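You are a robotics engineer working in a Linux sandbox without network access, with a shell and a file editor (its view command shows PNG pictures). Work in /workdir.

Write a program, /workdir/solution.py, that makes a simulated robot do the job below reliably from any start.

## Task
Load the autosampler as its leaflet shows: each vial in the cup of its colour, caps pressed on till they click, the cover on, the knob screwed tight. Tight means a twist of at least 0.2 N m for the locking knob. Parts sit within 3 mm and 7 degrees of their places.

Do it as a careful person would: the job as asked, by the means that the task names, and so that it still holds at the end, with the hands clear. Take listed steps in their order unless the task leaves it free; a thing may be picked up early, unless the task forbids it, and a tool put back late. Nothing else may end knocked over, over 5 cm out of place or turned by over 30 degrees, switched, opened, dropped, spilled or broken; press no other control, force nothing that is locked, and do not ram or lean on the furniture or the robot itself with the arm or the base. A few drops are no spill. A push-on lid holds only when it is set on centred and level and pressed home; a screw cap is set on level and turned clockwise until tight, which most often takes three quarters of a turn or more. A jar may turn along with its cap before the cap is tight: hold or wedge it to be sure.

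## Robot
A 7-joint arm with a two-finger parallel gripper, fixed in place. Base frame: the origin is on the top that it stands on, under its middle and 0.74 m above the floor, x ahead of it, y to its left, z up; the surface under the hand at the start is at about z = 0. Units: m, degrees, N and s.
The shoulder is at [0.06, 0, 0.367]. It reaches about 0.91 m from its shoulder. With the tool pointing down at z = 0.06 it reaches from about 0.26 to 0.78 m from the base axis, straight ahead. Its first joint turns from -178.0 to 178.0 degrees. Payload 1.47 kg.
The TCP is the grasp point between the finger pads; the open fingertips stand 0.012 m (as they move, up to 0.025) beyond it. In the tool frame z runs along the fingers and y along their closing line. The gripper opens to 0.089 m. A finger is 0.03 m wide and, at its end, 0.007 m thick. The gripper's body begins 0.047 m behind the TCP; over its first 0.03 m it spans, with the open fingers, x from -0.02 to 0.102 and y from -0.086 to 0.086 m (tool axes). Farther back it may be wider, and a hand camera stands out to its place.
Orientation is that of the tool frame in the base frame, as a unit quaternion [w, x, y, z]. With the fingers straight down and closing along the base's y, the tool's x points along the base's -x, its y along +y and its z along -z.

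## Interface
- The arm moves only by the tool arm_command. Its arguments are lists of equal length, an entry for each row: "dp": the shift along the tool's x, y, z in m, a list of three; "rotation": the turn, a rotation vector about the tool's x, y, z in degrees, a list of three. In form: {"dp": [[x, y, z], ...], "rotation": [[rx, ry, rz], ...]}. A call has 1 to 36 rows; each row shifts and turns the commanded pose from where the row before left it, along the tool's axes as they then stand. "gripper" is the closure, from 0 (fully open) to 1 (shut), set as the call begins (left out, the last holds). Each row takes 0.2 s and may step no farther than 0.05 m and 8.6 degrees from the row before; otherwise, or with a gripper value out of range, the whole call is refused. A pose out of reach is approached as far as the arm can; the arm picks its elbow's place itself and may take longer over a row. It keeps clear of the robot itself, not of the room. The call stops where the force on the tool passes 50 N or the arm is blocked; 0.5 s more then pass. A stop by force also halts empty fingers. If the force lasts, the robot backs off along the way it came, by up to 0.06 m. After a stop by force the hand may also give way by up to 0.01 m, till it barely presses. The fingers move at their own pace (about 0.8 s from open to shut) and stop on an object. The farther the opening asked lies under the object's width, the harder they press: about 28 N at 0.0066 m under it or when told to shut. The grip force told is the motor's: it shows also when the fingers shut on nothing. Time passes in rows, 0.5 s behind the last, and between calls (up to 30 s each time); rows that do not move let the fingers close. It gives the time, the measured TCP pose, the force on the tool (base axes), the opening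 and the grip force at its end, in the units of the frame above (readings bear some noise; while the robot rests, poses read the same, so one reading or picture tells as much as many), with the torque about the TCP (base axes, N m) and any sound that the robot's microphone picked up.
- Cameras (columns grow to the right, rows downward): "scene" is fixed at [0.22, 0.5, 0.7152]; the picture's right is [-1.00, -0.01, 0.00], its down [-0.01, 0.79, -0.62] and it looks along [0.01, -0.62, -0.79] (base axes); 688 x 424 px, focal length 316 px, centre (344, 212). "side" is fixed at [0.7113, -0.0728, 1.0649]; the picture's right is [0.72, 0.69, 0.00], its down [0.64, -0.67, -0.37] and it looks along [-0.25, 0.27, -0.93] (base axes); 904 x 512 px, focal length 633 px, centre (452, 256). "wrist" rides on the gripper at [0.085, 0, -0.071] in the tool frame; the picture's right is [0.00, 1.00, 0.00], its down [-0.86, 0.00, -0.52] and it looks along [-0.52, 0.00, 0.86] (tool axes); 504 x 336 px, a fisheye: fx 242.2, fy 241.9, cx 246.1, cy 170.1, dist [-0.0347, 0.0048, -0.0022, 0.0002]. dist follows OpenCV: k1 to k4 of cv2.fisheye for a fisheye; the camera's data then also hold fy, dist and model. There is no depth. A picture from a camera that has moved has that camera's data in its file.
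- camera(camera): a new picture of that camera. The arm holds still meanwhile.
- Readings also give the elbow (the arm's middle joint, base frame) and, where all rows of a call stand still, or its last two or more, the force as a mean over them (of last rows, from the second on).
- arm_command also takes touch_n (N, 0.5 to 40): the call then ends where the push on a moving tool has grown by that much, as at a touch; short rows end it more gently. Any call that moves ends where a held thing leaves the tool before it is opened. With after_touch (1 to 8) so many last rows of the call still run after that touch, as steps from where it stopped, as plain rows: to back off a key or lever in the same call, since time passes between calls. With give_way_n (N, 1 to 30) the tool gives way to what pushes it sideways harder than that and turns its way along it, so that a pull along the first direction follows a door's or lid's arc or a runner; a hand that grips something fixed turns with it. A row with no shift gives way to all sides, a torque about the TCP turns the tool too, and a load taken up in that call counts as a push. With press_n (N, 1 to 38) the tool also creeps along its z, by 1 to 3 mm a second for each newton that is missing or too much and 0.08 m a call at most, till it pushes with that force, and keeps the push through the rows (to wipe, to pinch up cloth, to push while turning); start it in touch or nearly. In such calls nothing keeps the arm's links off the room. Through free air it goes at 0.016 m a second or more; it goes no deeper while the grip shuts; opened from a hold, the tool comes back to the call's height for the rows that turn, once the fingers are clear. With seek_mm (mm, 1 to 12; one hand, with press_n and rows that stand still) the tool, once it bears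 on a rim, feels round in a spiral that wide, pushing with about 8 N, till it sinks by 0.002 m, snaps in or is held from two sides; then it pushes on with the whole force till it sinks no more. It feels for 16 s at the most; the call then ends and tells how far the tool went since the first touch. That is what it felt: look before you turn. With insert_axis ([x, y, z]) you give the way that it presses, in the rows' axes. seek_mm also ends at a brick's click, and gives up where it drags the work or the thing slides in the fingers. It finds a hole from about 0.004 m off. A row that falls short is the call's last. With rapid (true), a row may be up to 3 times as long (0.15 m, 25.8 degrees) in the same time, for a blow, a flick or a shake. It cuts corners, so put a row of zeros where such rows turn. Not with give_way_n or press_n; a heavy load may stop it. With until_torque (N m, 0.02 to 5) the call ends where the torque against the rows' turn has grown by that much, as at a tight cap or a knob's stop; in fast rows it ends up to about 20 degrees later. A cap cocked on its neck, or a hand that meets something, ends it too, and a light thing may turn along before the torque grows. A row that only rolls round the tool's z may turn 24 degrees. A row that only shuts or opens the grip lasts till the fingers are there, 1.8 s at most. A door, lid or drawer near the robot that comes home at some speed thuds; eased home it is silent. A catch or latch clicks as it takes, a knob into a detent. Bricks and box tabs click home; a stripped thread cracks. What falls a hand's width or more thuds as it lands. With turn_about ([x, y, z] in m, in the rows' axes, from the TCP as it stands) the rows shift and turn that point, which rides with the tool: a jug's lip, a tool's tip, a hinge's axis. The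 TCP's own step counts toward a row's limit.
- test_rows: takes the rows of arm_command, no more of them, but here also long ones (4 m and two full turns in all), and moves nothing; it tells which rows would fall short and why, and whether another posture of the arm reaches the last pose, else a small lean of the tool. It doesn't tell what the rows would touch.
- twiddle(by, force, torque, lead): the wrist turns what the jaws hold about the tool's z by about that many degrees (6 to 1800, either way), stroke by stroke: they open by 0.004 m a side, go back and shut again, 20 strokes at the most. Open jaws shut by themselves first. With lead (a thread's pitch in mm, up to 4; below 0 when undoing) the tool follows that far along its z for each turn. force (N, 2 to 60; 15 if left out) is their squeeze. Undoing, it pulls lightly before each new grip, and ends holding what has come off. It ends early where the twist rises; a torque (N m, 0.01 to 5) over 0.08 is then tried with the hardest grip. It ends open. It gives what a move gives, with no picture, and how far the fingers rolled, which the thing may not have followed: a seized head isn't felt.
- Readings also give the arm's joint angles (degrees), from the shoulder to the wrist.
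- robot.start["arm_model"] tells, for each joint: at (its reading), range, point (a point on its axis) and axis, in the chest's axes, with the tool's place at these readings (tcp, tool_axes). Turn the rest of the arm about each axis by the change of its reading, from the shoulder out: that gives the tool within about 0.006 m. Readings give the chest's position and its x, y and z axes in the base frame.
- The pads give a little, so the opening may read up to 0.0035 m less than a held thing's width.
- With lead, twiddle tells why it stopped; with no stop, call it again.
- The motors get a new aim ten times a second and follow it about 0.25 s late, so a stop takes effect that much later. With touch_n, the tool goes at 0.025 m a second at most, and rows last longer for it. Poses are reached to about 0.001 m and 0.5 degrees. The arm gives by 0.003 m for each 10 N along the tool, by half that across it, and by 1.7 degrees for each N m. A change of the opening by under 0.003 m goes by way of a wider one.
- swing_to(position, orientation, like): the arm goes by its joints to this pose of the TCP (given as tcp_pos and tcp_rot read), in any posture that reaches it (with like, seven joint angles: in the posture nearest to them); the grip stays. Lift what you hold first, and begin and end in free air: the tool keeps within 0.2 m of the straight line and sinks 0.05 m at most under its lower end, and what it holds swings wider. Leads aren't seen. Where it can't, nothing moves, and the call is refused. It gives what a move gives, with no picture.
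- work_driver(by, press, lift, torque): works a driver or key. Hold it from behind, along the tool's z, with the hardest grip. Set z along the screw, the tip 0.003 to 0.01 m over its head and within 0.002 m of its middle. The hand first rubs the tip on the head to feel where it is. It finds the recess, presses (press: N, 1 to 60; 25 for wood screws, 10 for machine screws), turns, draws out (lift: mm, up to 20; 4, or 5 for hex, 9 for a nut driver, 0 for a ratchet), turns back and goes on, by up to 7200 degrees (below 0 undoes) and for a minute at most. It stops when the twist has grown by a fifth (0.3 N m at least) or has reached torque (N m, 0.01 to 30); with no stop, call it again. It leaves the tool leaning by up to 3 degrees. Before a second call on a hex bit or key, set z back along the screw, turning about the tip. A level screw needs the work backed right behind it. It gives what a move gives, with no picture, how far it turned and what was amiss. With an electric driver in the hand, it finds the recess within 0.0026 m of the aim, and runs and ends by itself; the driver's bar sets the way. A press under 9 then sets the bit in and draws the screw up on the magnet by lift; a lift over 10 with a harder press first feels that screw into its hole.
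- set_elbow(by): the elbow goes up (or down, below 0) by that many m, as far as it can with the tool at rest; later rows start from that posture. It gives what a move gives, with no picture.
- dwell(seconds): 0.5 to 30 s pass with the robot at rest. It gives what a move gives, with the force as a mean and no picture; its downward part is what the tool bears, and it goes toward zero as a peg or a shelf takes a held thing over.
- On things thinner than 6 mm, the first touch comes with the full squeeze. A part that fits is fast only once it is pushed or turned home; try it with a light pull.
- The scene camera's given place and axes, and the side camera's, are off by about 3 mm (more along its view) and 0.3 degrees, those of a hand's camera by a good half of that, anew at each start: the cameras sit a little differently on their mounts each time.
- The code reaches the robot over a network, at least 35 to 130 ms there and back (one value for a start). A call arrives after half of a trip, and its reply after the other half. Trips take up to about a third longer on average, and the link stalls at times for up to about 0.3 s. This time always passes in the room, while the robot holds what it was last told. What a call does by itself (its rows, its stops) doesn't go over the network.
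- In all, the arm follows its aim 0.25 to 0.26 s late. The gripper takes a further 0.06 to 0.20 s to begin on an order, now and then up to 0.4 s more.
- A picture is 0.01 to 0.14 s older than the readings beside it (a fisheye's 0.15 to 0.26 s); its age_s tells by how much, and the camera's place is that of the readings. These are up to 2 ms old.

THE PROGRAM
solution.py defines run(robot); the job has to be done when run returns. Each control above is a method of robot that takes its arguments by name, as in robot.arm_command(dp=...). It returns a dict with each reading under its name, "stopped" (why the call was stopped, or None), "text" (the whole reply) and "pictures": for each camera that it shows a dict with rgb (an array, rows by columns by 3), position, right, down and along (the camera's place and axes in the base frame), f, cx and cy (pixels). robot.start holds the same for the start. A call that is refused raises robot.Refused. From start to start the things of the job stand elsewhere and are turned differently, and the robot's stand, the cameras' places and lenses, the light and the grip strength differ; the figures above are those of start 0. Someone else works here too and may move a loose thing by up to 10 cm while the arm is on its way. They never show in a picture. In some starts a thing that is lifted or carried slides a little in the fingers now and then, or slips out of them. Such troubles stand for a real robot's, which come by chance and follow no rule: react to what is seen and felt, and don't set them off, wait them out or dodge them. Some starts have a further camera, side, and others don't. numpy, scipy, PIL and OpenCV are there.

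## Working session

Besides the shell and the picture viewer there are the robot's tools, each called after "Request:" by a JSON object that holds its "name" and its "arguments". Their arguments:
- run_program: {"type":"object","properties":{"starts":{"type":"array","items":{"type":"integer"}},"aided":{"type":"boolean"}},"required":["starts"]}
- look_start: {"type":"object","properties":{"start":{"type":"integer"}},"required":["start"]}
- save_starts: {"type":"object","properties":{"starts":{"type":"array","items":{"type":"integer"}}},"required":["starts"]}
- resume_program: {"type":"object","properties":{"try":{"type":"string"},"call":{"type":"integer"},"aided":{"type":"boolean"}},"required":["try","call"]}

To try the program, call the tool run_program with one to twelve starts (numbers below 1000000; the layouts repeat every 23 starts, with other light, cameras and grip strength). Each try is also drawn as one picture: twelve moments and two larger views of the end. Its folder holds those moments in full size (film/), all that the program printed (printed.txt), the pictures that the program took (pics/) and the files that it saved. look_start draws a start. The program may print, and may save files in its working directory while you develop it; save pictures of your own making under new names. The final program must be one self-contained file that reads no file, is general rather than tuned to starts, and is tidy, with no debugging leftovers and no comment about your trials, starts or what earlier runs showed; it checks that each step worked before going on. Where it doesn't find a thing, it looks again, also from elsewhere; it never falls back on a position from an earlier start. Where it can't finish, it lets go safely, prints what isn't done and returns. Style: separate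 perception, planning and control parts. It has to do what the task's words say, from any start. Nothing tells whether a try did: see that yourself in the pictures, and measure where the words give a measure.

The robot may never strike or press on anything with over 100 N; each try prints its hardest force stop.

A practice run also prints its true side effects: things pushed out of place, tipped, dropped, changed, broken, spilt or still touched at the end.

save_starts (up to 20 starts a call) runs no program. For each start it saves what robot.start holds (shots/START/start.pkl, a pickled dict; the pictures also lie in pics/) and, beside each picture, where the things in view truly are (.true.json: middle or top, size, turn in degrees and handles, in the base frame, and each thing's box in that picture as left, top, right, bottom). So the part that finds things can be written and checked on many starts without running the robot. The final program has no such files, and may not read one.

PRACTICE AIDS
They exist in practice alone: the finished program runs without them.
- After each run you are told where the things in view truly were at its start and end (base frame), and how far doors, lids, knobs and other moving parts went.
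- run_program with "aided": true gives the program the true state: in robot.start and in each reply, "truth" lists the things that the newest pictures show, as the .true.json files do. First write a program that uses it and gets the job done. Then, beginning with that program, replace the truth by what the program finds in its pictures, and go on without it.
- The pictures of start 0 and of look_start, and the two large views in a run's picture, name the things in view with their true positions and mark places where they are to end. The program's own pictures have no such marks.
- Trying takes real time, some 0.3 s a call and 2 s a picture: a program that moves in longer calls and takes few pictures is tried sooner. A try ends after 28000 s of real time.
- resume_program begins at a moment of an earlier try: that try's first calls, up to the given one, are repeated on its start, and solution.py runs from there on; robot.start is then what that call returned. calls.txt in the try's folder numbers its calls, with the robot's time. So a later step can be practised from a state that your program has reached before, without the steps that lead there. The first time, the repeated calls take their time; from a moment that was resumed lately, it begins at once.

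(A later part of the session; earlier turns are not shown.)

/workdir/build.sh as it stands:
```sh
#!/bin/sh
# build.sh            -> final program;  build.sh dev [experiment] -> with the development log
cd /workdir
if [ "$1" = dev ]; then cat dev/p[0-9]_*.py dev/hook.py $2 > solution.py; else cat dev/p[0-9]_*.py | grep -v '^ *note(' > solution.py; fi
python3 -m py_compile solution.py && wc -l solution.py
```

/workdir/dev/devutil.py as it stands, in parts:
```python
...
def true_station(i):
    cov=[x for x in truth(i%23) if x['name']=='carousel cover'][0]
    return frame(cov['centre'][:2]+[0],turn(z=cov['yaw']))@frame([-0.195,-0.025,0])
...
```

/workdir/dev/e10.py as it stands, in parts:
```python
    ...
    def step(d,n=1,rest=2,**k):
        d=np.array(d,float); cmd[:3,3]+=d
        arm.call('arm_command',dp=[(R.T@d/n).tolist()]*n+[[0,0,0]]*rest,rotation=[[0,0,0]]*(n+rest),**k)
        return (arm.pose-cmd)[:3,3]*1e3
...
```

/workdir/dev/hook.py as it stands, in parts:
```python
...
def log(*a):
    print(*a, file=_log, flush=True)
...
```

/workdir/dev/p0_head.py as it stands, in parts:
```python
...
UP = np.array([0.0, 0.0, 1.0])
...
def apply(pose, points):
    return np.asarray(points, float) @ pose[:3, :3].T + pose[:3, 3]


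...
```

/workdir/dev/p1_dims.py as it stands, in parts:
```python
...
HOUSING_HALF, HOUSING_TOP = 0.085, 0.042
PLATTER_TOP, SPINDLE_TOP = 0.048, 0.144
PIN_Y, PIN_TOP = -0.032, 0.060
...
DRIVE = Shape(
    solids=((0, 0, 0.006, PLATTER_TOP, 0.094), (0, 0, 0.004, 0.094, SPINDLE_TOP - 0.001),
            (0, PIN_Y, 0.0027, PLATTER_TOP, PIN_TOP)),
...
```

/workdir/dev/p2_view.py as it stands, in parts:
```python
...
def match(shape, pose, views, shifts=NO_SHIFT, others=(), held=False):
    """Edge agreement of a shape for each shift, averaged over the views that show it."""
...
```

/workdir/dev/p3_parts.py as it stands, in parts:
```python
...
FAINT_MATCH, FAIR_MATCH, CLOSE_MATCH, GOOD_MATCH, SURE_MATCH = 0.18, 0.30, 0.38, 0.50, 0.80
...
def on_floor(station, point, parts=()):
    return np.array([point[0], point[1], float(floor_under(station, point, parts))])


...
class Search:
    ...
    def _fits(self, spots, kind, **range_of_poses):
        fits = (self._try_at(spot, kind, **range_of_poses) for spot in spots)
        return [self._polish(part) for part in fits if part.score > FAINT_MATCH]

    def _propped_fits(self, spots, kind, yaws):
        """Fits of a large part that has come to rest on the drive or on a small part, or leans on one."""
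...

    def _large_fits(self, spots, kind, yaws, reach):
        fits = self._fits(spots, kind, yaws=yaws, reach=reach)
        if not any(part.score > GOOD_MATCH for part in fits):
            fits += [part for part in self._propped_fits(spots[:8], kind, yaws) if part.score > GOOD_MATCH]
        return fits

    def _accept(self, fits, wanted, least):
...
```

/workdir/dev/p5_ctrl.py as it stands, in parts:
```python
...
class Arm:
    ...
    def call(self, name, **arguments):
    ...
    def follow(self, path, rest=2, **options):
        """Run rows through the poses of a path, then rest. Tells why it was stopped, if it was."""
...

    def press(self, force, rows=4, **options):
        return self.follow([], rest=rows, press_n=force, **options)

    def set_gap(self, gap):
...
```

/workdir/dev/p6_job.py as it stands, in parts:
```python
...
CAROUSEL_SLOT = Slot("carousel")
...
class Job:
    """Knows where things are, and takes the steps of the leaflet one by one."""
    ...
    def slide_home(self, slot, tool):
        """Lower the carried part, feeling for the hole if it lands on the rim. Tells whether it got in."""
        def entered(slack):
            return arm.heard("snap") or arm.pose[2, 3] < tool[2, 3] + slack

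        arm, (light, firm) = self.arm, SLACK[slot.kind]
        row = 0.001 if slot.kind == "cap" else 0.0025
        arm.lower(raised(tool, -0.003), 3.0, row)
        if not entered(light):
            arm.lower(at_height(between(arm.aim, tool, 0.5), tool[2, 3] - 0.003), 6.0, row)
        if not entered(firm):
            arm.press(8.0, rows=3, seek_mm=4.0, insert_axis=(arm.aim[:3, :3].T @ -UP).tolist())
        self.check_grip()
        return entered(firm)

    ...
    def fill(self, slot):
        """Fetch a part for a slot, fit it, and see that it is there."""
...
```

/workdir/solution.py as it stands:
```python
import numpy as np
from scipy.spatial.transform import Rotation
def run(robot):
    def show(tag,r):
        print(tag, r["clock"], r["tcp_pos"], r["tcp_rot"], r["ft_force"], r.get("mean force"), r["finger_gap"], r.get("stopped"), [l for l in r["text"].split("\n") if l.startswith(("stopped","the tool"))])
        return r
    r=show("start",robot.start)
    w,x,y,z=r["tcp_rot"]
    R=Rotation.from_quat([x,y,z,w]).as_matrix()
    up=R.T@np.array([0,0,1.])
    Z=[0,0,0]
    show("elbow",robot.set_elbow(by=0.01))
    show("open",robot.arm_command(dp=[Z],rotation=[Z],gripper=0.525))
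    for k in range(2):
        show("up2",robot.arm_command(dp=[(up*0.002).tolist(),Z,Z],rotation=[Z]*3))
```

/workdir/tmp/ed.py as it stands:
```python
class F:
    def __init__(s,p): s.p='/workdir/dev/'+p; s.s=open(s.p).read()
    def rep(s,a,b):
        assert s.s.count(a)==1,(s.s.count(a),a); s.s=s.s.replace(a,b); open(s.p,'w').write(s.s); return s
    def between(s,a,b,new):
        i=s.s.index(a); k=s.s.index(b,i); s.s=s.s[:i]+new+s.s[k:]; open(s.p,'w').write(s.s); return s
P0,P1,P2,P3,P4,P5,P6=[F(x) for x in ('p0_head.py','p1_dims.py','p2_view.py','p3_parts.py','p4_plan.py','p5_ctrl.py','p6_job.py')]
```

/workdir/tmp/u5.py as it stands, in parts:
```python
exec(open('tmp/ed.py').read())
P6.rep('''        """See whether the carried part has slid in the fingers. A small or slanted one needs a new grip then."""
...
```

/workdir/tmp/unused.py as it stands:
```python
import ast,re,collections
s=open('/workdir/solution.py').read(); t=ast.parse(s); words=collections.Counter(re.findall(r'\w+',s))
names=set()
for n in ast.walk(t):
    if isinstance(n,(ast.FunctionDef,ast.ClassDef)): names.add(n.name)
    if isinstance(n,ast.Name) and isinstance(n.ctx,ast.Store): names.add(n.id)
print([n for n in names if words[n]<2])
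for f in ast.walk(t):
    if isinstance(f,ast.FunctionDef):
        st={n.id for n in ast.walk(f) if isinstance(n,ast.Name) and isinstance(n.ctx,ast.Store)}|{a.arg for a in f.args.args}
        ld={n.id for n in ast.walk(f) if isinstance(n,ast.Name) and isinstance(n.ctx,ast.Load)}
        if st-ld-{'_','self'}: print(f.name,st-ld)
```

```bash
cd /workdir && grep -n "def plan_travel" -B22 -A32 dev/p4_plan.py; python3 - <<'EOF'
exec(open('tmp/ed.py').read())
P5.rep('''    def press(self, force, rows=4, **options):
        return self.follow([], rest=rows, press_n=force, **options)
''','''    def seek(self, force, width):
        """Press down and feel round for a hole.

        A search that runs out leaves the commanded pose off to one side, so that is set to where the tool is.
        """
        down = self.aim[:3, :3].T @ -UP
        if not self.follow([], rest=3, press_n=force, seek_mm=1000 * width, insert_axis=down.tolist()):
            here = self.reading
            self.call("swing_to", position=here["tcp_pos"], orientation=here["tcp_rot"], like=here["joint angles"])
            self.aim = self.pose
''')
P6.rep('''arm.press(8.0, rows=3, seek_mm=4.0, insert_axis=(arm.aim[:3, :3].T @ -UP).tolist())''','''arm.seek(8.0, 0.004)''')
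P1.rep("PLATTER_TOP, SPINDLE_TOP = 0.048, 0.144","PLATTER_TOP, SPINDLE_STEP, SPINDLE_TOP = 0.048, 0.094, 0.144")
P1.rep("solids=((0, 0, 0.006, PLATTER_TOP, 0.094), (0, 0, 0.004, 0.094, SPINDLE_TOP - 0.001),","solids=((0, 0, 0.006, PLATTER_TOP, SPINDLE_STEP), (0, 0, 0.004, SPINDLE_STEP, SPINDLE_TOP - 0.001),")
P3.rep('''    def _large_fits(self, spots, kind, yaws, reach):
        fits = self._fits(spots, kind, yaws=yaws, reach=reach)
        if not any(part.score > GOOD_MATCH for part in fits):
            fits += [part for part in self._propped_fits(spots[:8], kind, yaws) if part.score > GOOD_MATCH]
        return fits
''','''    def _spindle_fits(self, yaws):
        """Fits of the carousel on the spindle: all the way down, on top of the index pin, or caught at the step."""
        spots = [apply(self.station, z * UP) for z in (PLATTER_TOP, PIN_TOP, SPINDLE_STEP)]
        return self._fits(spots, "carousel", yaws=yaws, reach=0.003)

    def _large_fits(self, spots, kind, yaws, reach):
        fits = self._fits(spots, kind, yaws=yaws, reach=reach)
        if not any(part.score > GOOD_MATCH for part in fits):
            unusual = self._propped_fits(spots[:8], kind, yaws) + (self._spindle_fits(yaws) if kind == "carousel" else [])
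            fits += [part for part in unusual if part.score > GOOD_MATCH]
        return fits
''')
EOF
grep -n "\.press(" dev/p*.py
```

```text
215-                best = min(best, (cost + judge(tools), tools), key=lambda option: option[0])
216-    return best[1]
217-
218-
219-def crowding(clearance, least=0.002, ample=0.007):
220-    """The cost of a narrow clearance."""
221-    return np.inf if clearance < least else 60.0 * max(0.0, ample - clearance) / (ample - least)
222-
223-
224-def plan_look(kinematics, surroundings, target, distance, roll=0.0, tilt=0.0):
225-    """A pose, near this roll and tilt, whose picture has the target in its free upper part."""
226-    options = []
227-    for own_roll, own_tilt, stretch in grid(spread(ROLL_LIMIT, 15.0), np.arange(-30, 51, 10), [1.0, 1.25, 1.5]):
228-        tool = tool_pose((0, 0, 0), azimuth(target) + own_roll, own_tilt)
229-        in_tool = CAMERA_MOUNT[:3, 3] + distance * stretch * (turn(y=-19.0) @ UP)
230-        tool = shifted(tool, target - tool[:3, :3] @ in_tool)
231-        options.append((0.3 * abs(own_roll - roll) + abs(own_tilt - tilt) + 80 * (stretch - 1), [tool]))
232-    found = best_pose(kinematics, options, lambda tools: crowding(
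233-        surroundings.hand_clearance([tools[0], raised(tools[0], 0.06)], FULL_GAP), 0.015, 0.022))
234-    return found and found[0]
235-
236-
237:def plan_travel(kinematics, surroundings, start, goal, body):
238-    """Rows up, across and down that keep the body's points clear, as low as may be; None if there are none."""
239-    def cloud(tools):
240-        return np.concatenate([apply(tool, body) for tool in tools])
241-
242-    def slack(tools):
243-        points = cloud(tools)
244-        return min(surroundings.over_floor(points) - 0.06, surroundings.clearance(points), 0.022)
245-
246-    def way_out(tool):
247-        """The nearest free pose straight above, or else back along the fingers."""
248-        lines = [[leave(tool, distance) for distance in np.arange(0.0, 0.2, 0.015)] for leave in (raised, backed_off)]
249-        lines = [line[:1 + np.argmax([round(slack([pose]), 3) for pose in line])] for line in lines]
250-        return max(lines, key=lambda line: min(round(surroundings.clearance(cloud(line[1:] or line)), 3), 0.004))[-1]
251-
252-    ends = [way_out(start), way_out(goal)]
253-    for pull, height, slope in itertools.product((0.0, 1.0), (0.0, 0.18, 0.23, 0.29, 0.36), (1.0, 5.0)):
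254-        across = sweep(*ends, height, slope, pull)
255-        if slack(across) > slack(ends) - 0.004 and kinematics.solve(across[2:-1] + across[-1:])[1].min() > -0.5:
256-            return (paced([start, ends[0]], last=0.012) + paced(across, 0.012, 0.008)
257-                    + paced([ends[1], goal], first=0.008))
258-    return None
259-
260-
261-def waiting_pose(toward, height):
262-    """A pose in free air, toward a point, that the arm reaches with ease."""
263-    return tool_pose(SHOULDER + NIMBLE_RADIUS * heading(azimuth(toward)) + height * UP, azimuth(toward))
264-
265-
266-def plan_route(kinematics, surroundings, start, goal, body):
267-    """Rows to a goal: straight there, or else by way of a pose in front of the station."""
268-    path = plan_travel(kinematics, surroundings, start, goal, body)
269-    for height in (0.24, 0.33):
```

```bash
cd /workdir && python3 - <<'EOF'
exec(open('tmp/ed.py').read())
P3.rep('''            unusual = self._propped_fits(spots[:8], kind, yaws) + (self._spindle_fits(yaws) if kind == "carousel" else [])
            fits += [part for part in unusual if part.score > GOOD_MATCH]
''','''            unusual = self._spindle_fits(yaws) if kind == "carousel" else []
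            fits += [part for part in unusual + self._propped_fits(spots[:8], kind, yaws) if part.score > GOOD_MATCH]
''')
EOF
cat > tmp/mk18.py <<'EOF'
exec(open('/workdir/dev/devutil.py').read())
import re
st=pickle.load(open('shots/4/start.pkl','rb'))
model={k:np.array(v).tolist() if not isinstance(v,str) else v for k,v in st['arm_model'].items()}
S=true_station(411); print(S)
open('dev/e18.py','w').write('''
# ---- experiment: the carousel hangs on the spindle
START=%r
ROUGH=%r
SLOTS=SLOTS[:2]
_K=Kinematics
def run(robot):
    global Kinematics, rough_station
    Kinematics=lambda start: _K(START)
    rough_station=lambda views: np.array(ROUGH)
    job = Job(robot)
    job.station=np.array(ROUGH)
    job.loose=[]
    job.lost_near=on_floor(job.station, job.station[:3,3])
    job.fill(CAROUSEL_SLOT)
    print(open("log.txt").read())
'''%({'arm_model':model,'chest position':np.array(st['chest position']).tolist(),'chest axes':np.array(st['chest axes']).tolist()},S.tolist()))
EOF
OMP_NUM_THREADS=1 python3 tmp/mk18.py; sh build.sh dev dev/e18.py
```

```text
[[-1.     0.     0.     0.45 ]
 [-0.    -1.     0.    -0.375]
 [ 0.     0.     1.     0.   ]
 [ 0.     0.     0.     1.   ]]
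2060 solution.py
```

Request:
{"name": "resume_program", "arguments": {"try": "047_start411", "call": 56}}

```text
start 411: the program ran to its end; ended at 301 s after 38 calls; force stops 0; side effects: none; picture: runs/057_start411/film.png
truly, at the start (base frame, m): vial carousel middle [0.655, -0.4, 0.039], turned 180.0 degrees; blank vial middle [0.396, -0.242, 0.032], turned -116.0 degrees; standard vial middle [0.671, -0.065, 0.026], turned -86.0 degrees; autosampler vial middle [0.537, -0.202, 0.032], turned -172.0 degrees; autosampler vial middle [0.614, -0.158, 0.026], turned 173.0 degrees; autosampler vial middle [0.745, -0.264, 0.032], turned -104.0 degrees; autosampler vial middle [0.491, -0.137, 0.026], turned -60.0 degrees; autosampler vial middle [0.644, -0.235, 0.032], turned -98.0 degrees; standard vial middle [0.486, -0.237, 0.032], turned -4.0 degrees; carousel cover middle [0.255, -0.4, 0.015], turned -180.0 degrees; snap cap middle [0.341, -0.201, 0.012], turned 130.0 degrees; snap cap middle [0.448, -0.198, 0.012], turned 99.0 degrees; snap cap middle [0.042, -0.236, 0.006], turned -20.0 degrees; snap cap middle [0.4, -0.129, 0.006], turned -85.0 degrees; snap cap middle [0.071, -0.497, 0.006], turned 2.0 degrees; snap cap middle [0.275, -0.064, 0.006], turned 21.0 degrees
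truly, at the end (base frame, m): vial carousel middle [0.45, -0.375, 0.081], turned 180.0 degrees; blank vial middle [0.396, -0.242, 0.032], turned -116.0 degrees; standard vial middle [0.671, -0.065, 0.026], turned -86.0 degrees; autosampler vial middle [0.537, -0.202, 0.032], turned -172.0 degrees; autosampler vial middle [0.614, -0.158, 0.026], turned 173.0 degrees; autosampler vial middle [0.745, -0.264, 0.032], turned -104.0 degrees; autosampler vial middle [0.491, -0.137, 0.026], turned -60.0 degrees; autosampler vial middle [0.644, -0.235, 0.032], turned -98.0 degrees; standard vial middle [0.486, -0.237, 0.032], turned -4.0 degrees; carousel cover middle [0.255, -0.4, 0.015], turned -180.0 degrees; snap cap middle [0.341, -0.201, 0.012], turned 130.0 degrees; snap cap middle [0.448, -0.198, 0.012], turned 99.0 degrees; snap cap middle [0.042, -0.236, 0.006], turned -20.0 degrees; snap cap middle [0.4, -0.129, 0.006], turned -85.0 degrees; snap cap middle [0.071, -0.497, 0.006], turned 2.0 degrees; snap cap middle [0.275, -0.064, 0.006], turned 21.0 degrees
  0. ] rot [0.  0.  0.3] score 0.82
  #22 261.4 arm_c n7  -> [569.8 -35.1 102.9] r-18 t-0.1 F [0.  0.2 0.1]  g49.5/0 q3=1 
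  #23 264.6 arm_c n13 {'touch_n': 4.0} -> [570.5 -35.5  58.3] r-18 t-0.1 F [0.2 0.2 0. ]  g49.5/0 q3=1 
  #24 266.4 arm_c n1 {'gripper': 1.0} -> [570.5 -35.4  58.5] r-18 t0.0 F [-0.2 -0.3  0.5] Tz-0.01 g31.1/28 q3=1 
  #25 picture 7 rerr [-0.1  0.7 -0.3] pose-aim [ 0.1  0.1 -0. ]
picked carousel was [570.4 -34.8   0. ] d [-0.6  1.1 -0. ] rot [-0.  -0.   0.1] score 0.70
  #26 274.2 arm_c n34  -> [ 450.2 -375.9  209.6] r-23 t0.1 F [-0.2 -0.  -2.4] Tz-0.03 g31.1/27 q3=-16 
  #27 picture 8 rerr [-0.2  0.7 -0.5] pose-aim [ 0.   0.1 -0.3]
held carousel was [-1.3 -1.2 58.2] d [ 0.6 -0.1 -0.9] rot [ 0.   0.2 -0. ] score 0.77
  before 0.71
  #28 276.4 arm_c n3  -> [ 449.2 -376.6  205.6] r-24 t0.2 F [ 0.2 -0.  -3. ] Tz-0.01 g31.1/28 q3=-16 
  #29 279.5 arm_c n36 {'touch_n': 3.0} -> [ 449.2 -377.4  179.9] r-24 t0.2 F [ 0.6  0.2 -1.3] Tz0.03 g31.1/27 q3=-16 {'stopped in row 12': "the force on the tool changed by as much as was asked; the commanded pose now lies on the row's line, as far along as the tool got"}
  #30 282.7 arm_c n33 {'touch_n': 6.0} -> [ 449.7 -376.7  153.8] r-24 t0.2 F [ 0.4 -0.5 -2.4] Tz-0.02 g31.1/28 q3=-15 {'stopped in row 13': "the force on the tool changed by as much as was asked; the commanded pose now lies on the row's line, as far along as the tool got"}
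  #31 287.8 arm_c n3 {'press_n': 8.0, 'seek_mm': 4.0} -> [ 450.  -374.5  105.8] r-24 t0.7 F [ 0.   1.1 -0.2] Tz-0.03 g31.1/28 q3=-14 {'the tool went since the first touch': [-0.0002, 0.0008, -0.0445], 'stopped in row 3': 'it sank and bears again, or is held from two sides; the commanded pose is now the measured one'}
  #32 289.1 arm_c n1 {'gripper': 0.525} -> [ 450.4 -374.8  105.8] r-24 t0.7 F [-0.1  0.  -0.5]  g42.1/0 q3=-14 
  #33 291.5 arm_c n9  -> [ 450.1 -375.6  149.9] r-24 t0.7 F [-0.2 -0.2  0. ]  g42.1/0 q3=-15 
  #34 picture 9 rerr [-0.4  0.7 -0.2] pose-aim [-0.2 -0.2  0.1]
seated carousel was [ 450. -375.   48.] d [1.3 0.9 0. ] rot [ 0.   0.  -0.3] score 0.81
  #35 295.8 arm_c n17  -> [ 450.8 -403.2  206.9] r-43 t-19.8 F [ 0.1  0.  -0.4]  g42.1/0 q3=-16 
  #36 picture 10 rerr [-0.3  0.6 -0.2] pose-aim [ 0.2 -0.2  0.1]
  #37 301.1 arm_c n22  -> [ 411.8 -375.5  204.5] r48 t10.2 F [ 0.   0.1 -0.1]  g42.1/0 q3=-4 
  #38 picture 11 rerr [ 0.1  0.8 -0.1] pose-aim [0.5 0.2 0.2]
carousel carousel was [ 450. -375.   48.] d [ 1.7 -0.1  0. ] rot [ 0.   0.  -0.2] score 0.70
```

```bash
cd /workdir && head -42 runs/057_start411/log.txt | cut -c1-300; git -C /workdir status 2>/dev/null | head -3; diff <(cat old/dev_047/p[0-9]_*.py) <(cat dev/p[0-9]_*.py)
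```

```text
  #1 187.3 arm_c n24  -> [ 441.6 -404.6  213.8] r-58 t-10.1 F [-0.   0.2 -0. ]  g42.2/0 q3=-20 
  #2 picture 1 rerr [-0.2  0.8 -0.3] pose-aim [-0.5  0.7 -0.4]
  #3 191.6 arm_c n17  -> [ 492.8 -414.9  206. ] r-0 t-20.4 F [ 0.2 -0.2  0.2]  g42.2/0 q3=-10 
  #4 picture 2 rerr [-0.3  1.   0.1] pose-aim [-0.1  0.6  0.2]
  #5 195.8 arm_c n17  -> [ 477.7 -366.8  214.5] r57 t-10.1 F [ 0.1  0.1 -0.3]  g42.2/0 q3=-3 
  #6 picture 3 rerr [-0.   0.8 -0.2] pose-aim [-0.  -0.3 -0.2]
near [('carousel', np.float64(0.55), 0.0, array([ 0.4514, -0.3722,  0.127 ])), ('cover', 0.62, 0.0, array([ 0.2562, -0.4007,  0.015 ])), ('blue cap', 0.7, 180.0, array([ 0.4012, -0.1257,  0.006 ])), ('teal vial', 0.49, 0.0, array([ 0.6474, -0.2329,  0.032 ])), ('orange vial', 0.46, 0.0, array([ 0.49
  #7 227.0 arm_c n1 {'gripper': 0.446} -> [ 478.  -367.   214.1] r57 t-10.1 F [-0.   0.2  0.2]  g49.0/0 q3=-3 
  #8 231.1 arm_c n17  -> [ 452.6 -372.2  222.6] r-1 t0.1 F [-0.1  0.1 -0.2]  g49.0/0 q3=-11 
  #9 picture 4 rerr [ 0.   0.6 -0.2] pose-aim [ 0.4 -0.2  0.2]
hover carousel was [ 451.4 -372.2   94. ] d [ 0.7 -1.2  0. ] rot [ 0.   0.  -0.9] score 0.70
  #10 233.3 arm_c n7  -> [ 452.2 -373.6  196.3] r-2 t0.0 F [0.2 0.  0. ]  g49.0/0 q3=-11 
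  #11 236.6 arm_c n13 {'touch_n': 4.0} -> [ 452.3 -373.4  152.8] r-2 t0.1 F [0.1 0.  0.2]  g49.0/0 q3=-10 
  #12 238.3 arm_c n1 {'gripper': 1.0} -> [ 450.8 -374.4  151.7] r-2 t0.1 F [-1.  -1.6 -0.1] Tz-0.01 g34.0/28 q3=-10 
  #13 picture 5 rerr [-0.2  0.6 -0.1] pose-aim [-1.6 -1.  -0.8]
picked carousel was [ 452.2 -373.3   94. ] d [-1.1 -0.  -0. ] rot [-0.   0.   0.1] score 0.74
  #14 246.8 arm_c n36  -> [569.7 -35.4  82.7] r6 t0.1 F [ 0.1 -0.5 -2.3] Tz0.01 g34.0/28 q3=6 
  #15 247.7 arm_c n1  -> [569.7 -35.3  82.9] r6 t0.1 F [-0.1  0.1 -2.2] Tz0.02 g34.0/28 q3=6 
  #16 251.0 arm_c n17 {'touch_n': 2.0} -> [570.3 -35.8  60. ] r6 t0.1 F [-0.6  0.3 -3. ] Tz-0.01 g34.0/28 q3=5 {'stopped in row 14': "the force on the tool changed by as much as was asked; the commanded pose now lies on the row's line, as far along as the tool got"}
  #17 252.1 arm_c n1 {'gripper': 0.506} -> [570.5 -35.8  60.2] r6 t0.2 F [ 0.  -0.2 -0.4]  g43.6/0 q3=5 
  #18 254.5 arm_c n9  -> [570.  -36.5 104.6] r6 t0.1 F [ 0.1 -0.2 -0. ]  g43.6/0 q3=6 
  #19 255.7 arm_c n1 {'gripper': 0.446} -> [570.1 -36.5 104.5] r6 t0.1 F [ 0.3  0.3 -0. ]  g49.5/0 q3=6 
  #20 259.1 arm_c n14  -> [569.5 -34.3 128.3] r-19 t0.0 F [ 0.2 -0.2 -0.2]  g49.5/0 q3=1 
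  #21 picture 6 rerr [-0.1  0.5 -0. ] pose-aim [-0.1  0.1  0.1]
hover carousel was [569.9 -34.8   0. ] d [0.5 0.  0. ] rot [0.  0.  0.3] score 0.82
  #22 261.4 arm_c n7  -> [569.8 -35.1 102.9] r-18 t-0.1 F [0.  0.2 0.1]  g49.5/0 q3=1 
  #23 264.6 arm_c n13 {'touch_n': 4.0} -> [570.5 -35.5  58.3] r-18 t-0.1 F [0.2 0.2 0. ]  g49.5/0 q3=1 
  #24 266.4 arm_c n1 {'gripper': 1.0} -> [570.5 -35.4  58.5] r-18 t0.0 F [-0.2 -0.3  0.5] Tz-0.01 g31.1/28 q3=1 
  #25 picture 7 rerr [-0.1  0.7 -0.3] pose-aim [ 0.1  0.1 -0. ]
picked carousel was [570.4 -34.8   0. ] d [-0.6  1.1 -0. ] rot [-0.  -0.   0.1] score 0.70
  #26 274.2 arm_c n34  -> [ 450.2 -375.9  209.6] r-23 t0.1 F [-0.2 -0.  -2.4] Tz-0.03 g31.1/27 q3=-16 
  #27 picture 8 rerr [-0.2  0.7 -0.5] pose-aim [ 0.   0.1 -0.3]
held carousel was [-1.3 -1.2 58.2] d [ 0.6 -0.1 -0.9] rot [ 0.   0.2 -0. ] score 0.77
  before 0.71
  #28 276.4 arm_c n3  -> [ 449.2 -376.6  205.6] r-24 t0.2 F [ 0.2 -0.  -3. ] Tz-0.01 g31.1/28 q3=-16 
  #29 279.5 arm_c n36 {'touch_n': 3.0} -> [ 449.2 -377.4  179.9] r-24 t0.2 F [ 0.6  0.2 -1.3] Tz0.03 g31.1/27 q3=-16 {'stopped in row 12': "the force on the tool changed by as much as was asked; the commanded pose now lies on the row's line, as far along as the tool got"}
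  #30 282.7 arm_c n33 {'touch_n': 6.0} -> [ 449.7 -376.7  153.8] r-24 t0.2 F [ 0.4 -0.5 -2.4] Tz-0.02 g31.1/28 q3=-15 {'stopped in row 13': "the force on the tool changed by as much as was asked; the commanded pose now lies on the row's line, as far along as the tool got"}
  #31 287.8 arm_c n3 {'press_n': 8.0, 'seek_mm': 4.0} -> [ 450.  -374.5  105.8] r-24 t0.7 F [ 0.   1.1 -0.2] Tz-0.03 g31.1/28 q3=-14 {'the tool went since the first touch': [-0.0002, 0.0008, -0.0445], 'stopped in row 3': 'it sank and bears again, or is held from two sides; the commanded pose is now 
  #32 289.1 arm_c n1 {'gripper': 0.525} -> [ 450.4 -374.8  105.8] r-24 t0.7 F [-0.1  0.  -0.5]  g42.1/0 q3=-14 
  #33 291.5 arm_c n9  -> [ 450.1 -375.6  149.9] r-24 t0.7 F [-0.2 -0.2  0. ]  g42.1/0 q3=-15 
  #34 picture 9 rerr [-0.4  0.7 -0.2] pose-aim [-0.2 -0.2  0.1]
seated carousel was [ 450. -375.   48.] d [1.3 0.9 0. ] rot [ 0.   0.  -0.3] score 0.81
153c153
< PLATTER_TOP, SPINDLE_TOP = 0.048, 0.144
---
> PLATTER_TOP, SPINDLE_STEP, SPINDLE_TOP = 0.048, 0.094, 0.144
167c167
<     solids=((0, 0, 0.006, PLATTER_TOP, 0.094), (0, 0, 0.004, 0.094, SPINDLE_TOP - 0.001),
---
>     solids=((0, 0, 0.006, PLATTER_TOP, SPINDLE_STEP), (0, 0, 0.004, SPINDLE_STEP, SPINDLE_TOP - 0.001),
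815a816,820
>     def _spindle_fits(self, yaws):
>         """Fits of the carousel on the spindle: all the way down, on top of the index pin, or caught at the step."""
>         spots = [apply(self.station, z * UP) for z in (PLATTER_TOP, PIN_TOP, SPINDLE_STEP)]
>         return self._fits(spots, "carousel", yaws=yaws, reach=0.003)
> 
819c824,825
<             fits += [part for part in self._propped_fits(spots[:8], kind, yaws) if part.score > GOOD_MATCH]
---
>             unusual = self._spindle_fits(yaws) if kind == "carousel" else []
>             fits += [part for part in unusual + self._propped_fits(spots[:8], kind, yaws) if part.score > GOOD_MATCH]
1479,1480c1485,1494
<     def press(self, force, rows=4, **options):
<         return self.follow([], rest=rows, press_n=force, **options)
---
>     def seek(self, force, width):
>         """Press down and feel round for a hole.
> 
>         A search that runs out leaves the commanded pose off to one side, so that is set to where the tool is.
>         """
>         down = self.aim[:3, :3].T @ -UP
>         if not self.follow([], rest=3, press_n=force, seek_mm=1000 * width, insert_axis=down.tolist()):
>             here = self.reading
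>             self.call("swing_to", position=here["tcp_pos"], orientation=here["tcp_rot"], like=here["joint angles"])
>             self.aim = self.pose
1890c1904
<             arm.press(8.0, rows=3, seek_mm=4.0, insert_axis=(arm.aim[:3, :3].T @ -UP).tolist())
---
>             arm.seek(8.0, 0.004)
```

```bash
cd /workdir && cat > dev/e19.py <<'EOF'

# ---- experiment: null swings in many postures, and a seek after every insertion
SLOTS = [SLOTS[0], SLOTS[1], SLOTS[3], SLOTS[5], SLOTS[7]]
_look2, _slide_home = Arm.look, Job.slide_home
def _swing_look(self):
    here = self.reading
    r = self.robot.swing_to(position=here["tcp_pos"], orientation=here["tcp_rot"], like=here["joint angles"])
    log("NULL dt %.1f dq %.1f dp %.1f" % (r["clock"] - here["clock"], np.abs(np.subtract(r["joint angles"], here["joint angles"])).max(), 1e3 * np.linalg.norm(np.subtract(r["tcp_pos"], here["tcp_pos"]))), np.round(here["joint angles"]), r["stopped"])
    self.reading = r; self.aim = self.pose
    return _look2(self)
Arm.look = _swing_look
def _always_seek(self, slot, tool):
    ok = _slide_home(self, slot, tool)
    if ok:
        self.arm.seek(8.0, 0.004)
    return ok
Job.slide_home = _always_seek
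EOF
sh build.sh dev dev/e19.py
```

```text
2061 solution.py
```

Request:
{"name": "run_program", "arguments": {"starts": [411,305]}}

```text
start 411: the program ran to its end; ended at 424 s after 187 calls; force stops 0; side effects: none; picture: runs/058_start411/film.png
truly, at the start (base frame, m): vial carousel middle [0.655, -0.4, 0.039], turned 180.0 degrees; blank vial middle [0.396, -0.242, 0.032], turned -116.0 degrees; standard vial middle [0.671, -0.065, 0.026], turned -86.0 degrees; autosampler vial middle [0.537, -0.202, 0.032], turned -172.0 degrees; autosampler vial middle [0.614, -0.158, 0.026], turned 173.0 degrees; autosampler vial middle [0.745, -0.264, 0.032], turned -104.0 degrees; autosampler vial middle [0.491, -0.137, 0.026], turned -60.0 degrees; autosampler vial middle [0.644, -0.235, 0.032], turned -98.0 degrees; standard vial middle [0.486, -0.237, 0.032], turned -4.0 degrees; carousel cover middle [0.255, -0.4, 0.015], turned -180.0 degrees; snap cap middle [0.341, -0.201, 0.012], turned 130.0 degrees; snap cap middle [0.448, -0.198, 0.012], turned 99.0 degrees; snap cap middle [0.042, -0.236, 0.006], turned -20.0 degrees; snap cap middle [0.4, -0.129, 0.006], turned -85.0 degrees; snap cap middle [0.071, -0.497, 0.006], turned 2.0 degrees; snap cap middle [0.275, -0.064, 0.006], turned 21.0 degrees
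truly, at the end (base frame, m): vial carousel middle [0.45, -0.375, 0.081], turned -179.0 degrees; blank vial middle [0.449, -0.315, 0.082], turned -117.0 degrees; standard vial middle [0.671, -0.065, 0.026], turned -86.0 degrees; autosampler vial middle [0.39, -0.376, 0.082], turned 161.0 degrees; autosampler vial middle [0.614, -0.158, 0.026], turned 173.0 degrees; autosampler vial middle [0.45, -0.435, 0.082], turned -141.0 degrees; autosampler vial middle [0.491, -0.137, 0.026], turned -60.0 degrees; autosampler vial middle [0.51, -0.374, 0.082], turned -113.0 degrees; standard vial middle [0.486, -0.237, 0.032], turned -4.0 degrees; carousel cover middle [0.255, -0.4, 0.015], turned -180.0 degrees; snap cap middle [0.341, -0.201, 0.012], turned 130.0 degrees; snap cap middle [0.448, -0.198, 0.012], turned 99.0 degrees; snap cap middle [0.042, -0.236, 0.006], turned -20.0 degrees; snap cap middle [0.4, -0.129, 0.006], turned -85.0 degrees; snap cap middle [0.071, -0.497, 0.006], turned 2.0 degrees; snap cap middle [0.275, -0.064, 0.006], turned 21.0 degrees
carousel: it is not where it was
The autosampler is loaded.

start 305: the program ran to its end; ended at 397 s after 169 calls; force stops 0; side effects: none; picture: runs/058_start305/film.png
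truly, at the start (base frame, m): vial carousel middle [0.746, 0.18, 0.039], turned -135.0 degrees; blank vial middle [0.438, 0.272, 0.026], turned -93.0 degrees; standard vial middle [0.527, 0.336, 0.011], turned -144.0 degrees; autosampler vial middle [0.548, 0.189, 0.032], turned 141.0 degrees; autosampler vial middle [0.411, 0.011, 0.032], turned 150.0 degrees; autosampler vial middle [0.45, 0.326, 0.026], turned -132.0 degrees; autosampler vial middle [0.525, 0.425, 0.026], turned 97.0 degrees; autosampler vial middle [0.829, 0.261, 0.032], turned 55.0 degrees; standard vial middle [0.656, 0.291, 0.032], turned -123.0 degrees; carousel cover middle [0.463, -0.103, 0.015], turned -135.0 degrees; snap cap middle [0.38, -0.207, 0.012], turned 106.0 degrees; snap cap middle [0.344, 0.073, 0.012], turned -59.0 degrees; snap cap middle [0.401, 0.24, 0.006], turned -161.0 degrees; snap cap middle [0.343, -0.151, 0.012], turned -30.0 degrees; snap cap middle [0.419, 0.2, 0.006], turned 37.0 degrees; snap cap middle [0.419, 0.112, 0.012], turned 45.0 degrees
truly, at the end (base frame, m): vial carousel middle [0.583, 0.053, 0.081], turned -137.0 degrees; blank vial middle [0.542, 0.096, 0.082], turned -127.0 degrees; standard vial middle [0.527, 0.336, 0.011], turned -144.0 degrees; autosampler vial middle [0.54, 0.011, 0.082], turned 104.0 degrees; autosampler vial middle [0.411, 0.011, 0.032], turned 150.0 degrees; autosampler vial middle [0.624, 0.009, 0.082], turned -166.0 degrees; autosampler vial middle [0.525, 0.425, 0.026], turned 97.0 degrees; autosampler vial middle [0.626, 0.093, 0.082], turned 39.0 degrees; standard vial middle [0.656, 0.291, 0.032], turned -123.0 degrees; carousel cover middle [0.463, -0.103, 0.015], turned -135.0 degrees; snap cap middle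 [0.38, -0.207, 0.012], turned 106.0 degrees; snap cap middle [0.344, 0.073, 0.012], turned -59.0 degrees; snap cap middle [0.401, 0.24, 0.006], turned -161.0 degrees; snap cap middle [0.343, -0.151, 0.012], turned -30.0 degrees; snap cap middle [0.419, 0.2, 0.006], turned 37.0 degrees; snap cap middle [0.419, 0.112, 0.012], turned 45.0 degrees
The autosampler is loaded.
```

```bash
cd /workdir && python3 - <<'EOF'
import re,numpy as np
for s in (411,305):
    L=open(f'runs/058_start{s}/log.txt').read()
    a=np.array(re.findall(r'NULL dt ([\d.]+) dq ([\d.]+) dp ([\d.]+)',L),float)
    print(s,len(a),'max dq',a[:,1].max(),'max dp',a[:,2].max(), 'n dq>1',(a[:,1]>1).sum())
    for l in L.split('\n'):
        m=re.match(r'NULL dt ([\d.]+) dq ([\d.]+) dp ([\d.]+)',l)
        if m and (float(m[2])>1 or not l.endswith('None')): print('   ',l)
EOF
grep -h -A3 seek_mm runs/058_start*/log.txt | cut -c1-170
```

```text
411 44 max dq 0.1 max dp 0.2 n dq>1 0
305 40 max dq 0.1 max dp 0.3 n dq>1 0
  #46 174.3 arm_c n3 {'press_n': 8.0, 'seek_mm': 4.0} -> [582.5  53.8 105.2] r16 t1.5 F [ 0.6 -0.4  5.1] Tz0.08 g31.1/28 q3=4 {'the tool went since the first touch': [-0.
  #47 175.1 swing n0  -> [582.4  53.7 105.2] r16 t1.5 F [ 2.9 -0.1 -2.3] Tz0.01 g31.1/28 q3=4 
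  #48 176.1 arm_c n1 {'gripper': 0.525} -> [582.4  53.8 105.2] r16 t1.5 F [ 0.4  0.1 -0.5]  g42.1/0 q3=4 
  #49 178.4 arm_c n9  -> [582.8  54.3 149.7] r16 t1.5 F [ 0.  -0.1  0.2]  g42.1/0 q3=4 
--
  #66 222.4 arm_c n3 {'press_n': 8.0, 'seek_mm': 4.0} -> [538.8  96.1 106.3] r-5 t1.2 F [-0.9 -0.9  7.3]  g22.0/27 q3=1 {'the tool went since the first touch': [-0.0031, 
  #67 223.6 arm_c n1 {'gripper': 0.637} -> [538.7  96.1 106.2] r-5 t1.1 F [-0.1 -0.1 -0.2]  g32.4/0 q3=1 
  #68 226.1 arm_c n9  -> [538.6  96.  151. ] r-5 t1.2 F [-0.2  0.1 -0.4]  g32.4/0 q3=1 
NULL dt 0.8 dq 0.0 dp 0.1 [  9.  19.   2. 126.  -2.  35.   6.] None
--
  #81 268.4 arm_c n3 {'press_n': 8.0, 'seek_mm': 4.0} -> [541.2   9.5 105.7] r3 t0.2 F [-0.5 -0.2  7.7]  g21.7/28 q3=0 {'the tool went since the first touch': [-0.0011, -
  #82 269.2 swing n0  -> [541.    9.7 105.8] r3 t0.2 F [-0.7 -0.4  0.5]  g21.7/28 q3=0 
  #83 270.6 arm_c n1 {'gripper': 0.637} -> [541.    9.7 105.8] r3 t0.2 F [ 0.1 -0.2  0.1]  g32.6/0 q3=0 
  #84 273.0 arm_c n9  -> [541.    8.9 150.4] r3 t0.2 F [-0.2  0.3  0.1]  g32.6/0 q3=0 
--
  #97 317.2 arm_c n3 {'press_n': 8.0, 'seek_mm': 4.0} -> [622.7   9.2 105.6] r2 t1.3 F [-0.5  0.5  7.5]  g21.5/28 q3=0 {'the tool went since the first touch': [-0.0042, -
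  #98 318.0 swing n0  -> [622.8   9.4 105.7] r2 t1.3 F [-0.1  0.6  0.2]  g21.5/28 q3=0 
  #99 318.9 arm_c n1 {'gripper': 0.637} -> [622.4   9.3 105.3] r2 t1.2 F [0.3 0.1 0. ]  g32.3/0 q3=0 
  #100 321.3 arm_c n9  -> [622.6   9.2 150.4] r3 t1.3 F [ 0.  -0.   0.4]  g32.3/0 q3=1 
--
  #124 389.9 arm_c n3 {'press_n': 8.0, 'seek_mm': 4.0} -> [625.7  93.8 105.7] r-3 t0.5 F [-0.7  0.5  7.6]  g21.5/28 q3=0 {'the tool went since the first touch': [-0.0011,
  #125 390.6 swing n0  -> [625.6  94.  105.8] r-3 t0.3 F [ 1.  -0.6  0.1]  g21.5/28 q3=0 
  #126 391.8 arm_c n1 {'gripper': 0.637} -> [625.5  94.  105.7] r-3 t0.3 F [-0.3 -0.1  0.3]  g32.1/0 q3=0 
  #127 394.2 arm_c n9  -> [624.9  94.2 150.8] r-3 t0.3 F [-0.1 -0.4 -0.1]  g32.1/0 q3=0 
--
  #58 199.7 arm_c n3 {'press_n': 8.0, 'seek_mm': 4.0} -> [ 448.7 -374.   108.8] r21 t8.9 F [-0.8  0.6  5.4] Tz-0.01 g30.9/28 q3=-3 {'the tool went since the first touch':
  #59 200.7 arm_c n1 {'gripper': 0.525} -> [ 448.7 -374.   108.8] r21 t8.9 F [ 0.3 -0.1 -0.5]  g41.8/0 q3=-3 
  #60 203.1 arm_c n9  -> [ 448.2 -373.2  154.2] r21 t8.9 F [-0.  -0.2 -0.1]  g41.8/0 q3=-4 
NULL dt 0.9 dq 0.1 dp 0.0 [-40.  23.  -4. 121.  10.  28. -30.] None
--
  #77 257.0 arm_c n3 {'press_n': 8.0, 'seek_mm': 4.0} -> [ 447.5 -315.2  105.2] r2 t0.3 F [-0.1  1.1  7.7]  g21.7/28 q3=-7 {'the tool went since the first touch': [-0.001
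  #78 257.9 swing n0  -> [ 447.2 -315.   105.3] r2 t0.3 F [0.4 1.  0.9]  g21.7/28 q3=-8 
  #79 258.9 arm_c n1 {'gripper': 0.637} -> [ 447.1 -314.9  105.1] r2 t0.2 F [0.1 0.1 0.3]  g32.5/0 q3=-8 
  #80 261.3 arm_c n9  -> [ 448.3 -314.2  150.5] r2 t0.3 F [0.1 0.2 0.2]  g32.5/0 q3=-9 
--
  #94 295.6 arm_c n3 {'press_n': 8.0, 'seek_mm': 4.0} -> [ 387.7 -372.   106. ] r-2 t1.2 F [-1.3  1.1  6.1]  g21.6/28 q3=-12 {'the tool went since the first touch': [-0.0
  #95 312.8 arm_c n3 {'press_n': 8.0, 'seek_mm': 4.0} -> [ 389.5 -375.4  105.6] r-0 t1.5 F [-0.2  0.1  7.7]  g21.6/28 q3=-12 {'the tool went since the first touch': [0.00
  #96 313.7 swing n0  -> [ 389.5 -375.6  105.8] r-0 t1.5 F [-1.2  0.2  0.4]  g21.6/28 q3=-12 
  #97 314.9 arm_c n1 {'gripper': 0.637} -> [ 389.5 -375.6  105.7] r-0 t1.5 F [-0.2  0.2 -0.1]  g32.5/0 q3=-12 
  #98 317.4 arm_c n9  -> [ 389.4 -375.4  150.2] r-0 t1.4 F [-0.1  0.2  0. ]  g32.5/0 q3=-14 
--
  #124 380.4 arm_c n3 {'press_n': 8.0, 'seek_mm': 4.0} -> [ 449.3 -432.5  105.9] r-3 t1.4 F [-1.5  1.2  7.2]  g21.9/28 q3=-14 {'the tool went since the first touch': [-0.
  #125 381.4 arm_c n1 {'gripper': 0.637} -> [ 449.2 -432.5  105.7] r-3 t1.4 F [0.  0.1 0.3]  g32.5/0 q3=-14 
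  #126 383.8 arm_c n9  -> [ 449.7 -432.6  149.6] r-3 t1.4 F [0.2 0.3 0.3]  g33.0/0 q3=-15 
NULL dt 0.9 dq 0.1 dp 0.1 [-34.  34. -15. 102.  11.  44.  -4.] None
--
  #139 416.9 arm_c n3 {'press_n': 8.0, 'seek_mm': 4.0} -> [ 507.8 -372.8  106.6] r3 t1.8 F [-1.7  1.1  7.2]  g21.7/28 q3=-10 {'the tool went since the first touch': [-0.0
  #140 418.2 arm_c n1 {'gripper': 0.637} -> [ 507.7 -372.8  106.5] r3 t1.8 F [ 0.4 -0.1  0.2]  g32.4/0 q3=-10 
  #141 420.6 arm_c n9  -> [ 507.  -373.   152.4] r3 t1.8 F [-0.2 -0.1 -0.5]  g32.4/0 q3=-11 
NULL dt 0.8 dq 0.1 dp 0.1 [-30.  33. -11. 102.   9.  44.  -9.] None
```

```bash
cd /workdir && sh build.sh && cp solution.py old/final_059.py && mkdir -p old/dev_059 && cp dev/p[0-9]_*.py old/dev_059/ && awk 'length>120' solution.py | wc -l; python3 tmp/unused.py; grep -nE "note\(|open\(|experiment|truth" solution.py
```

```text
1998 solution.py
0
[]
```

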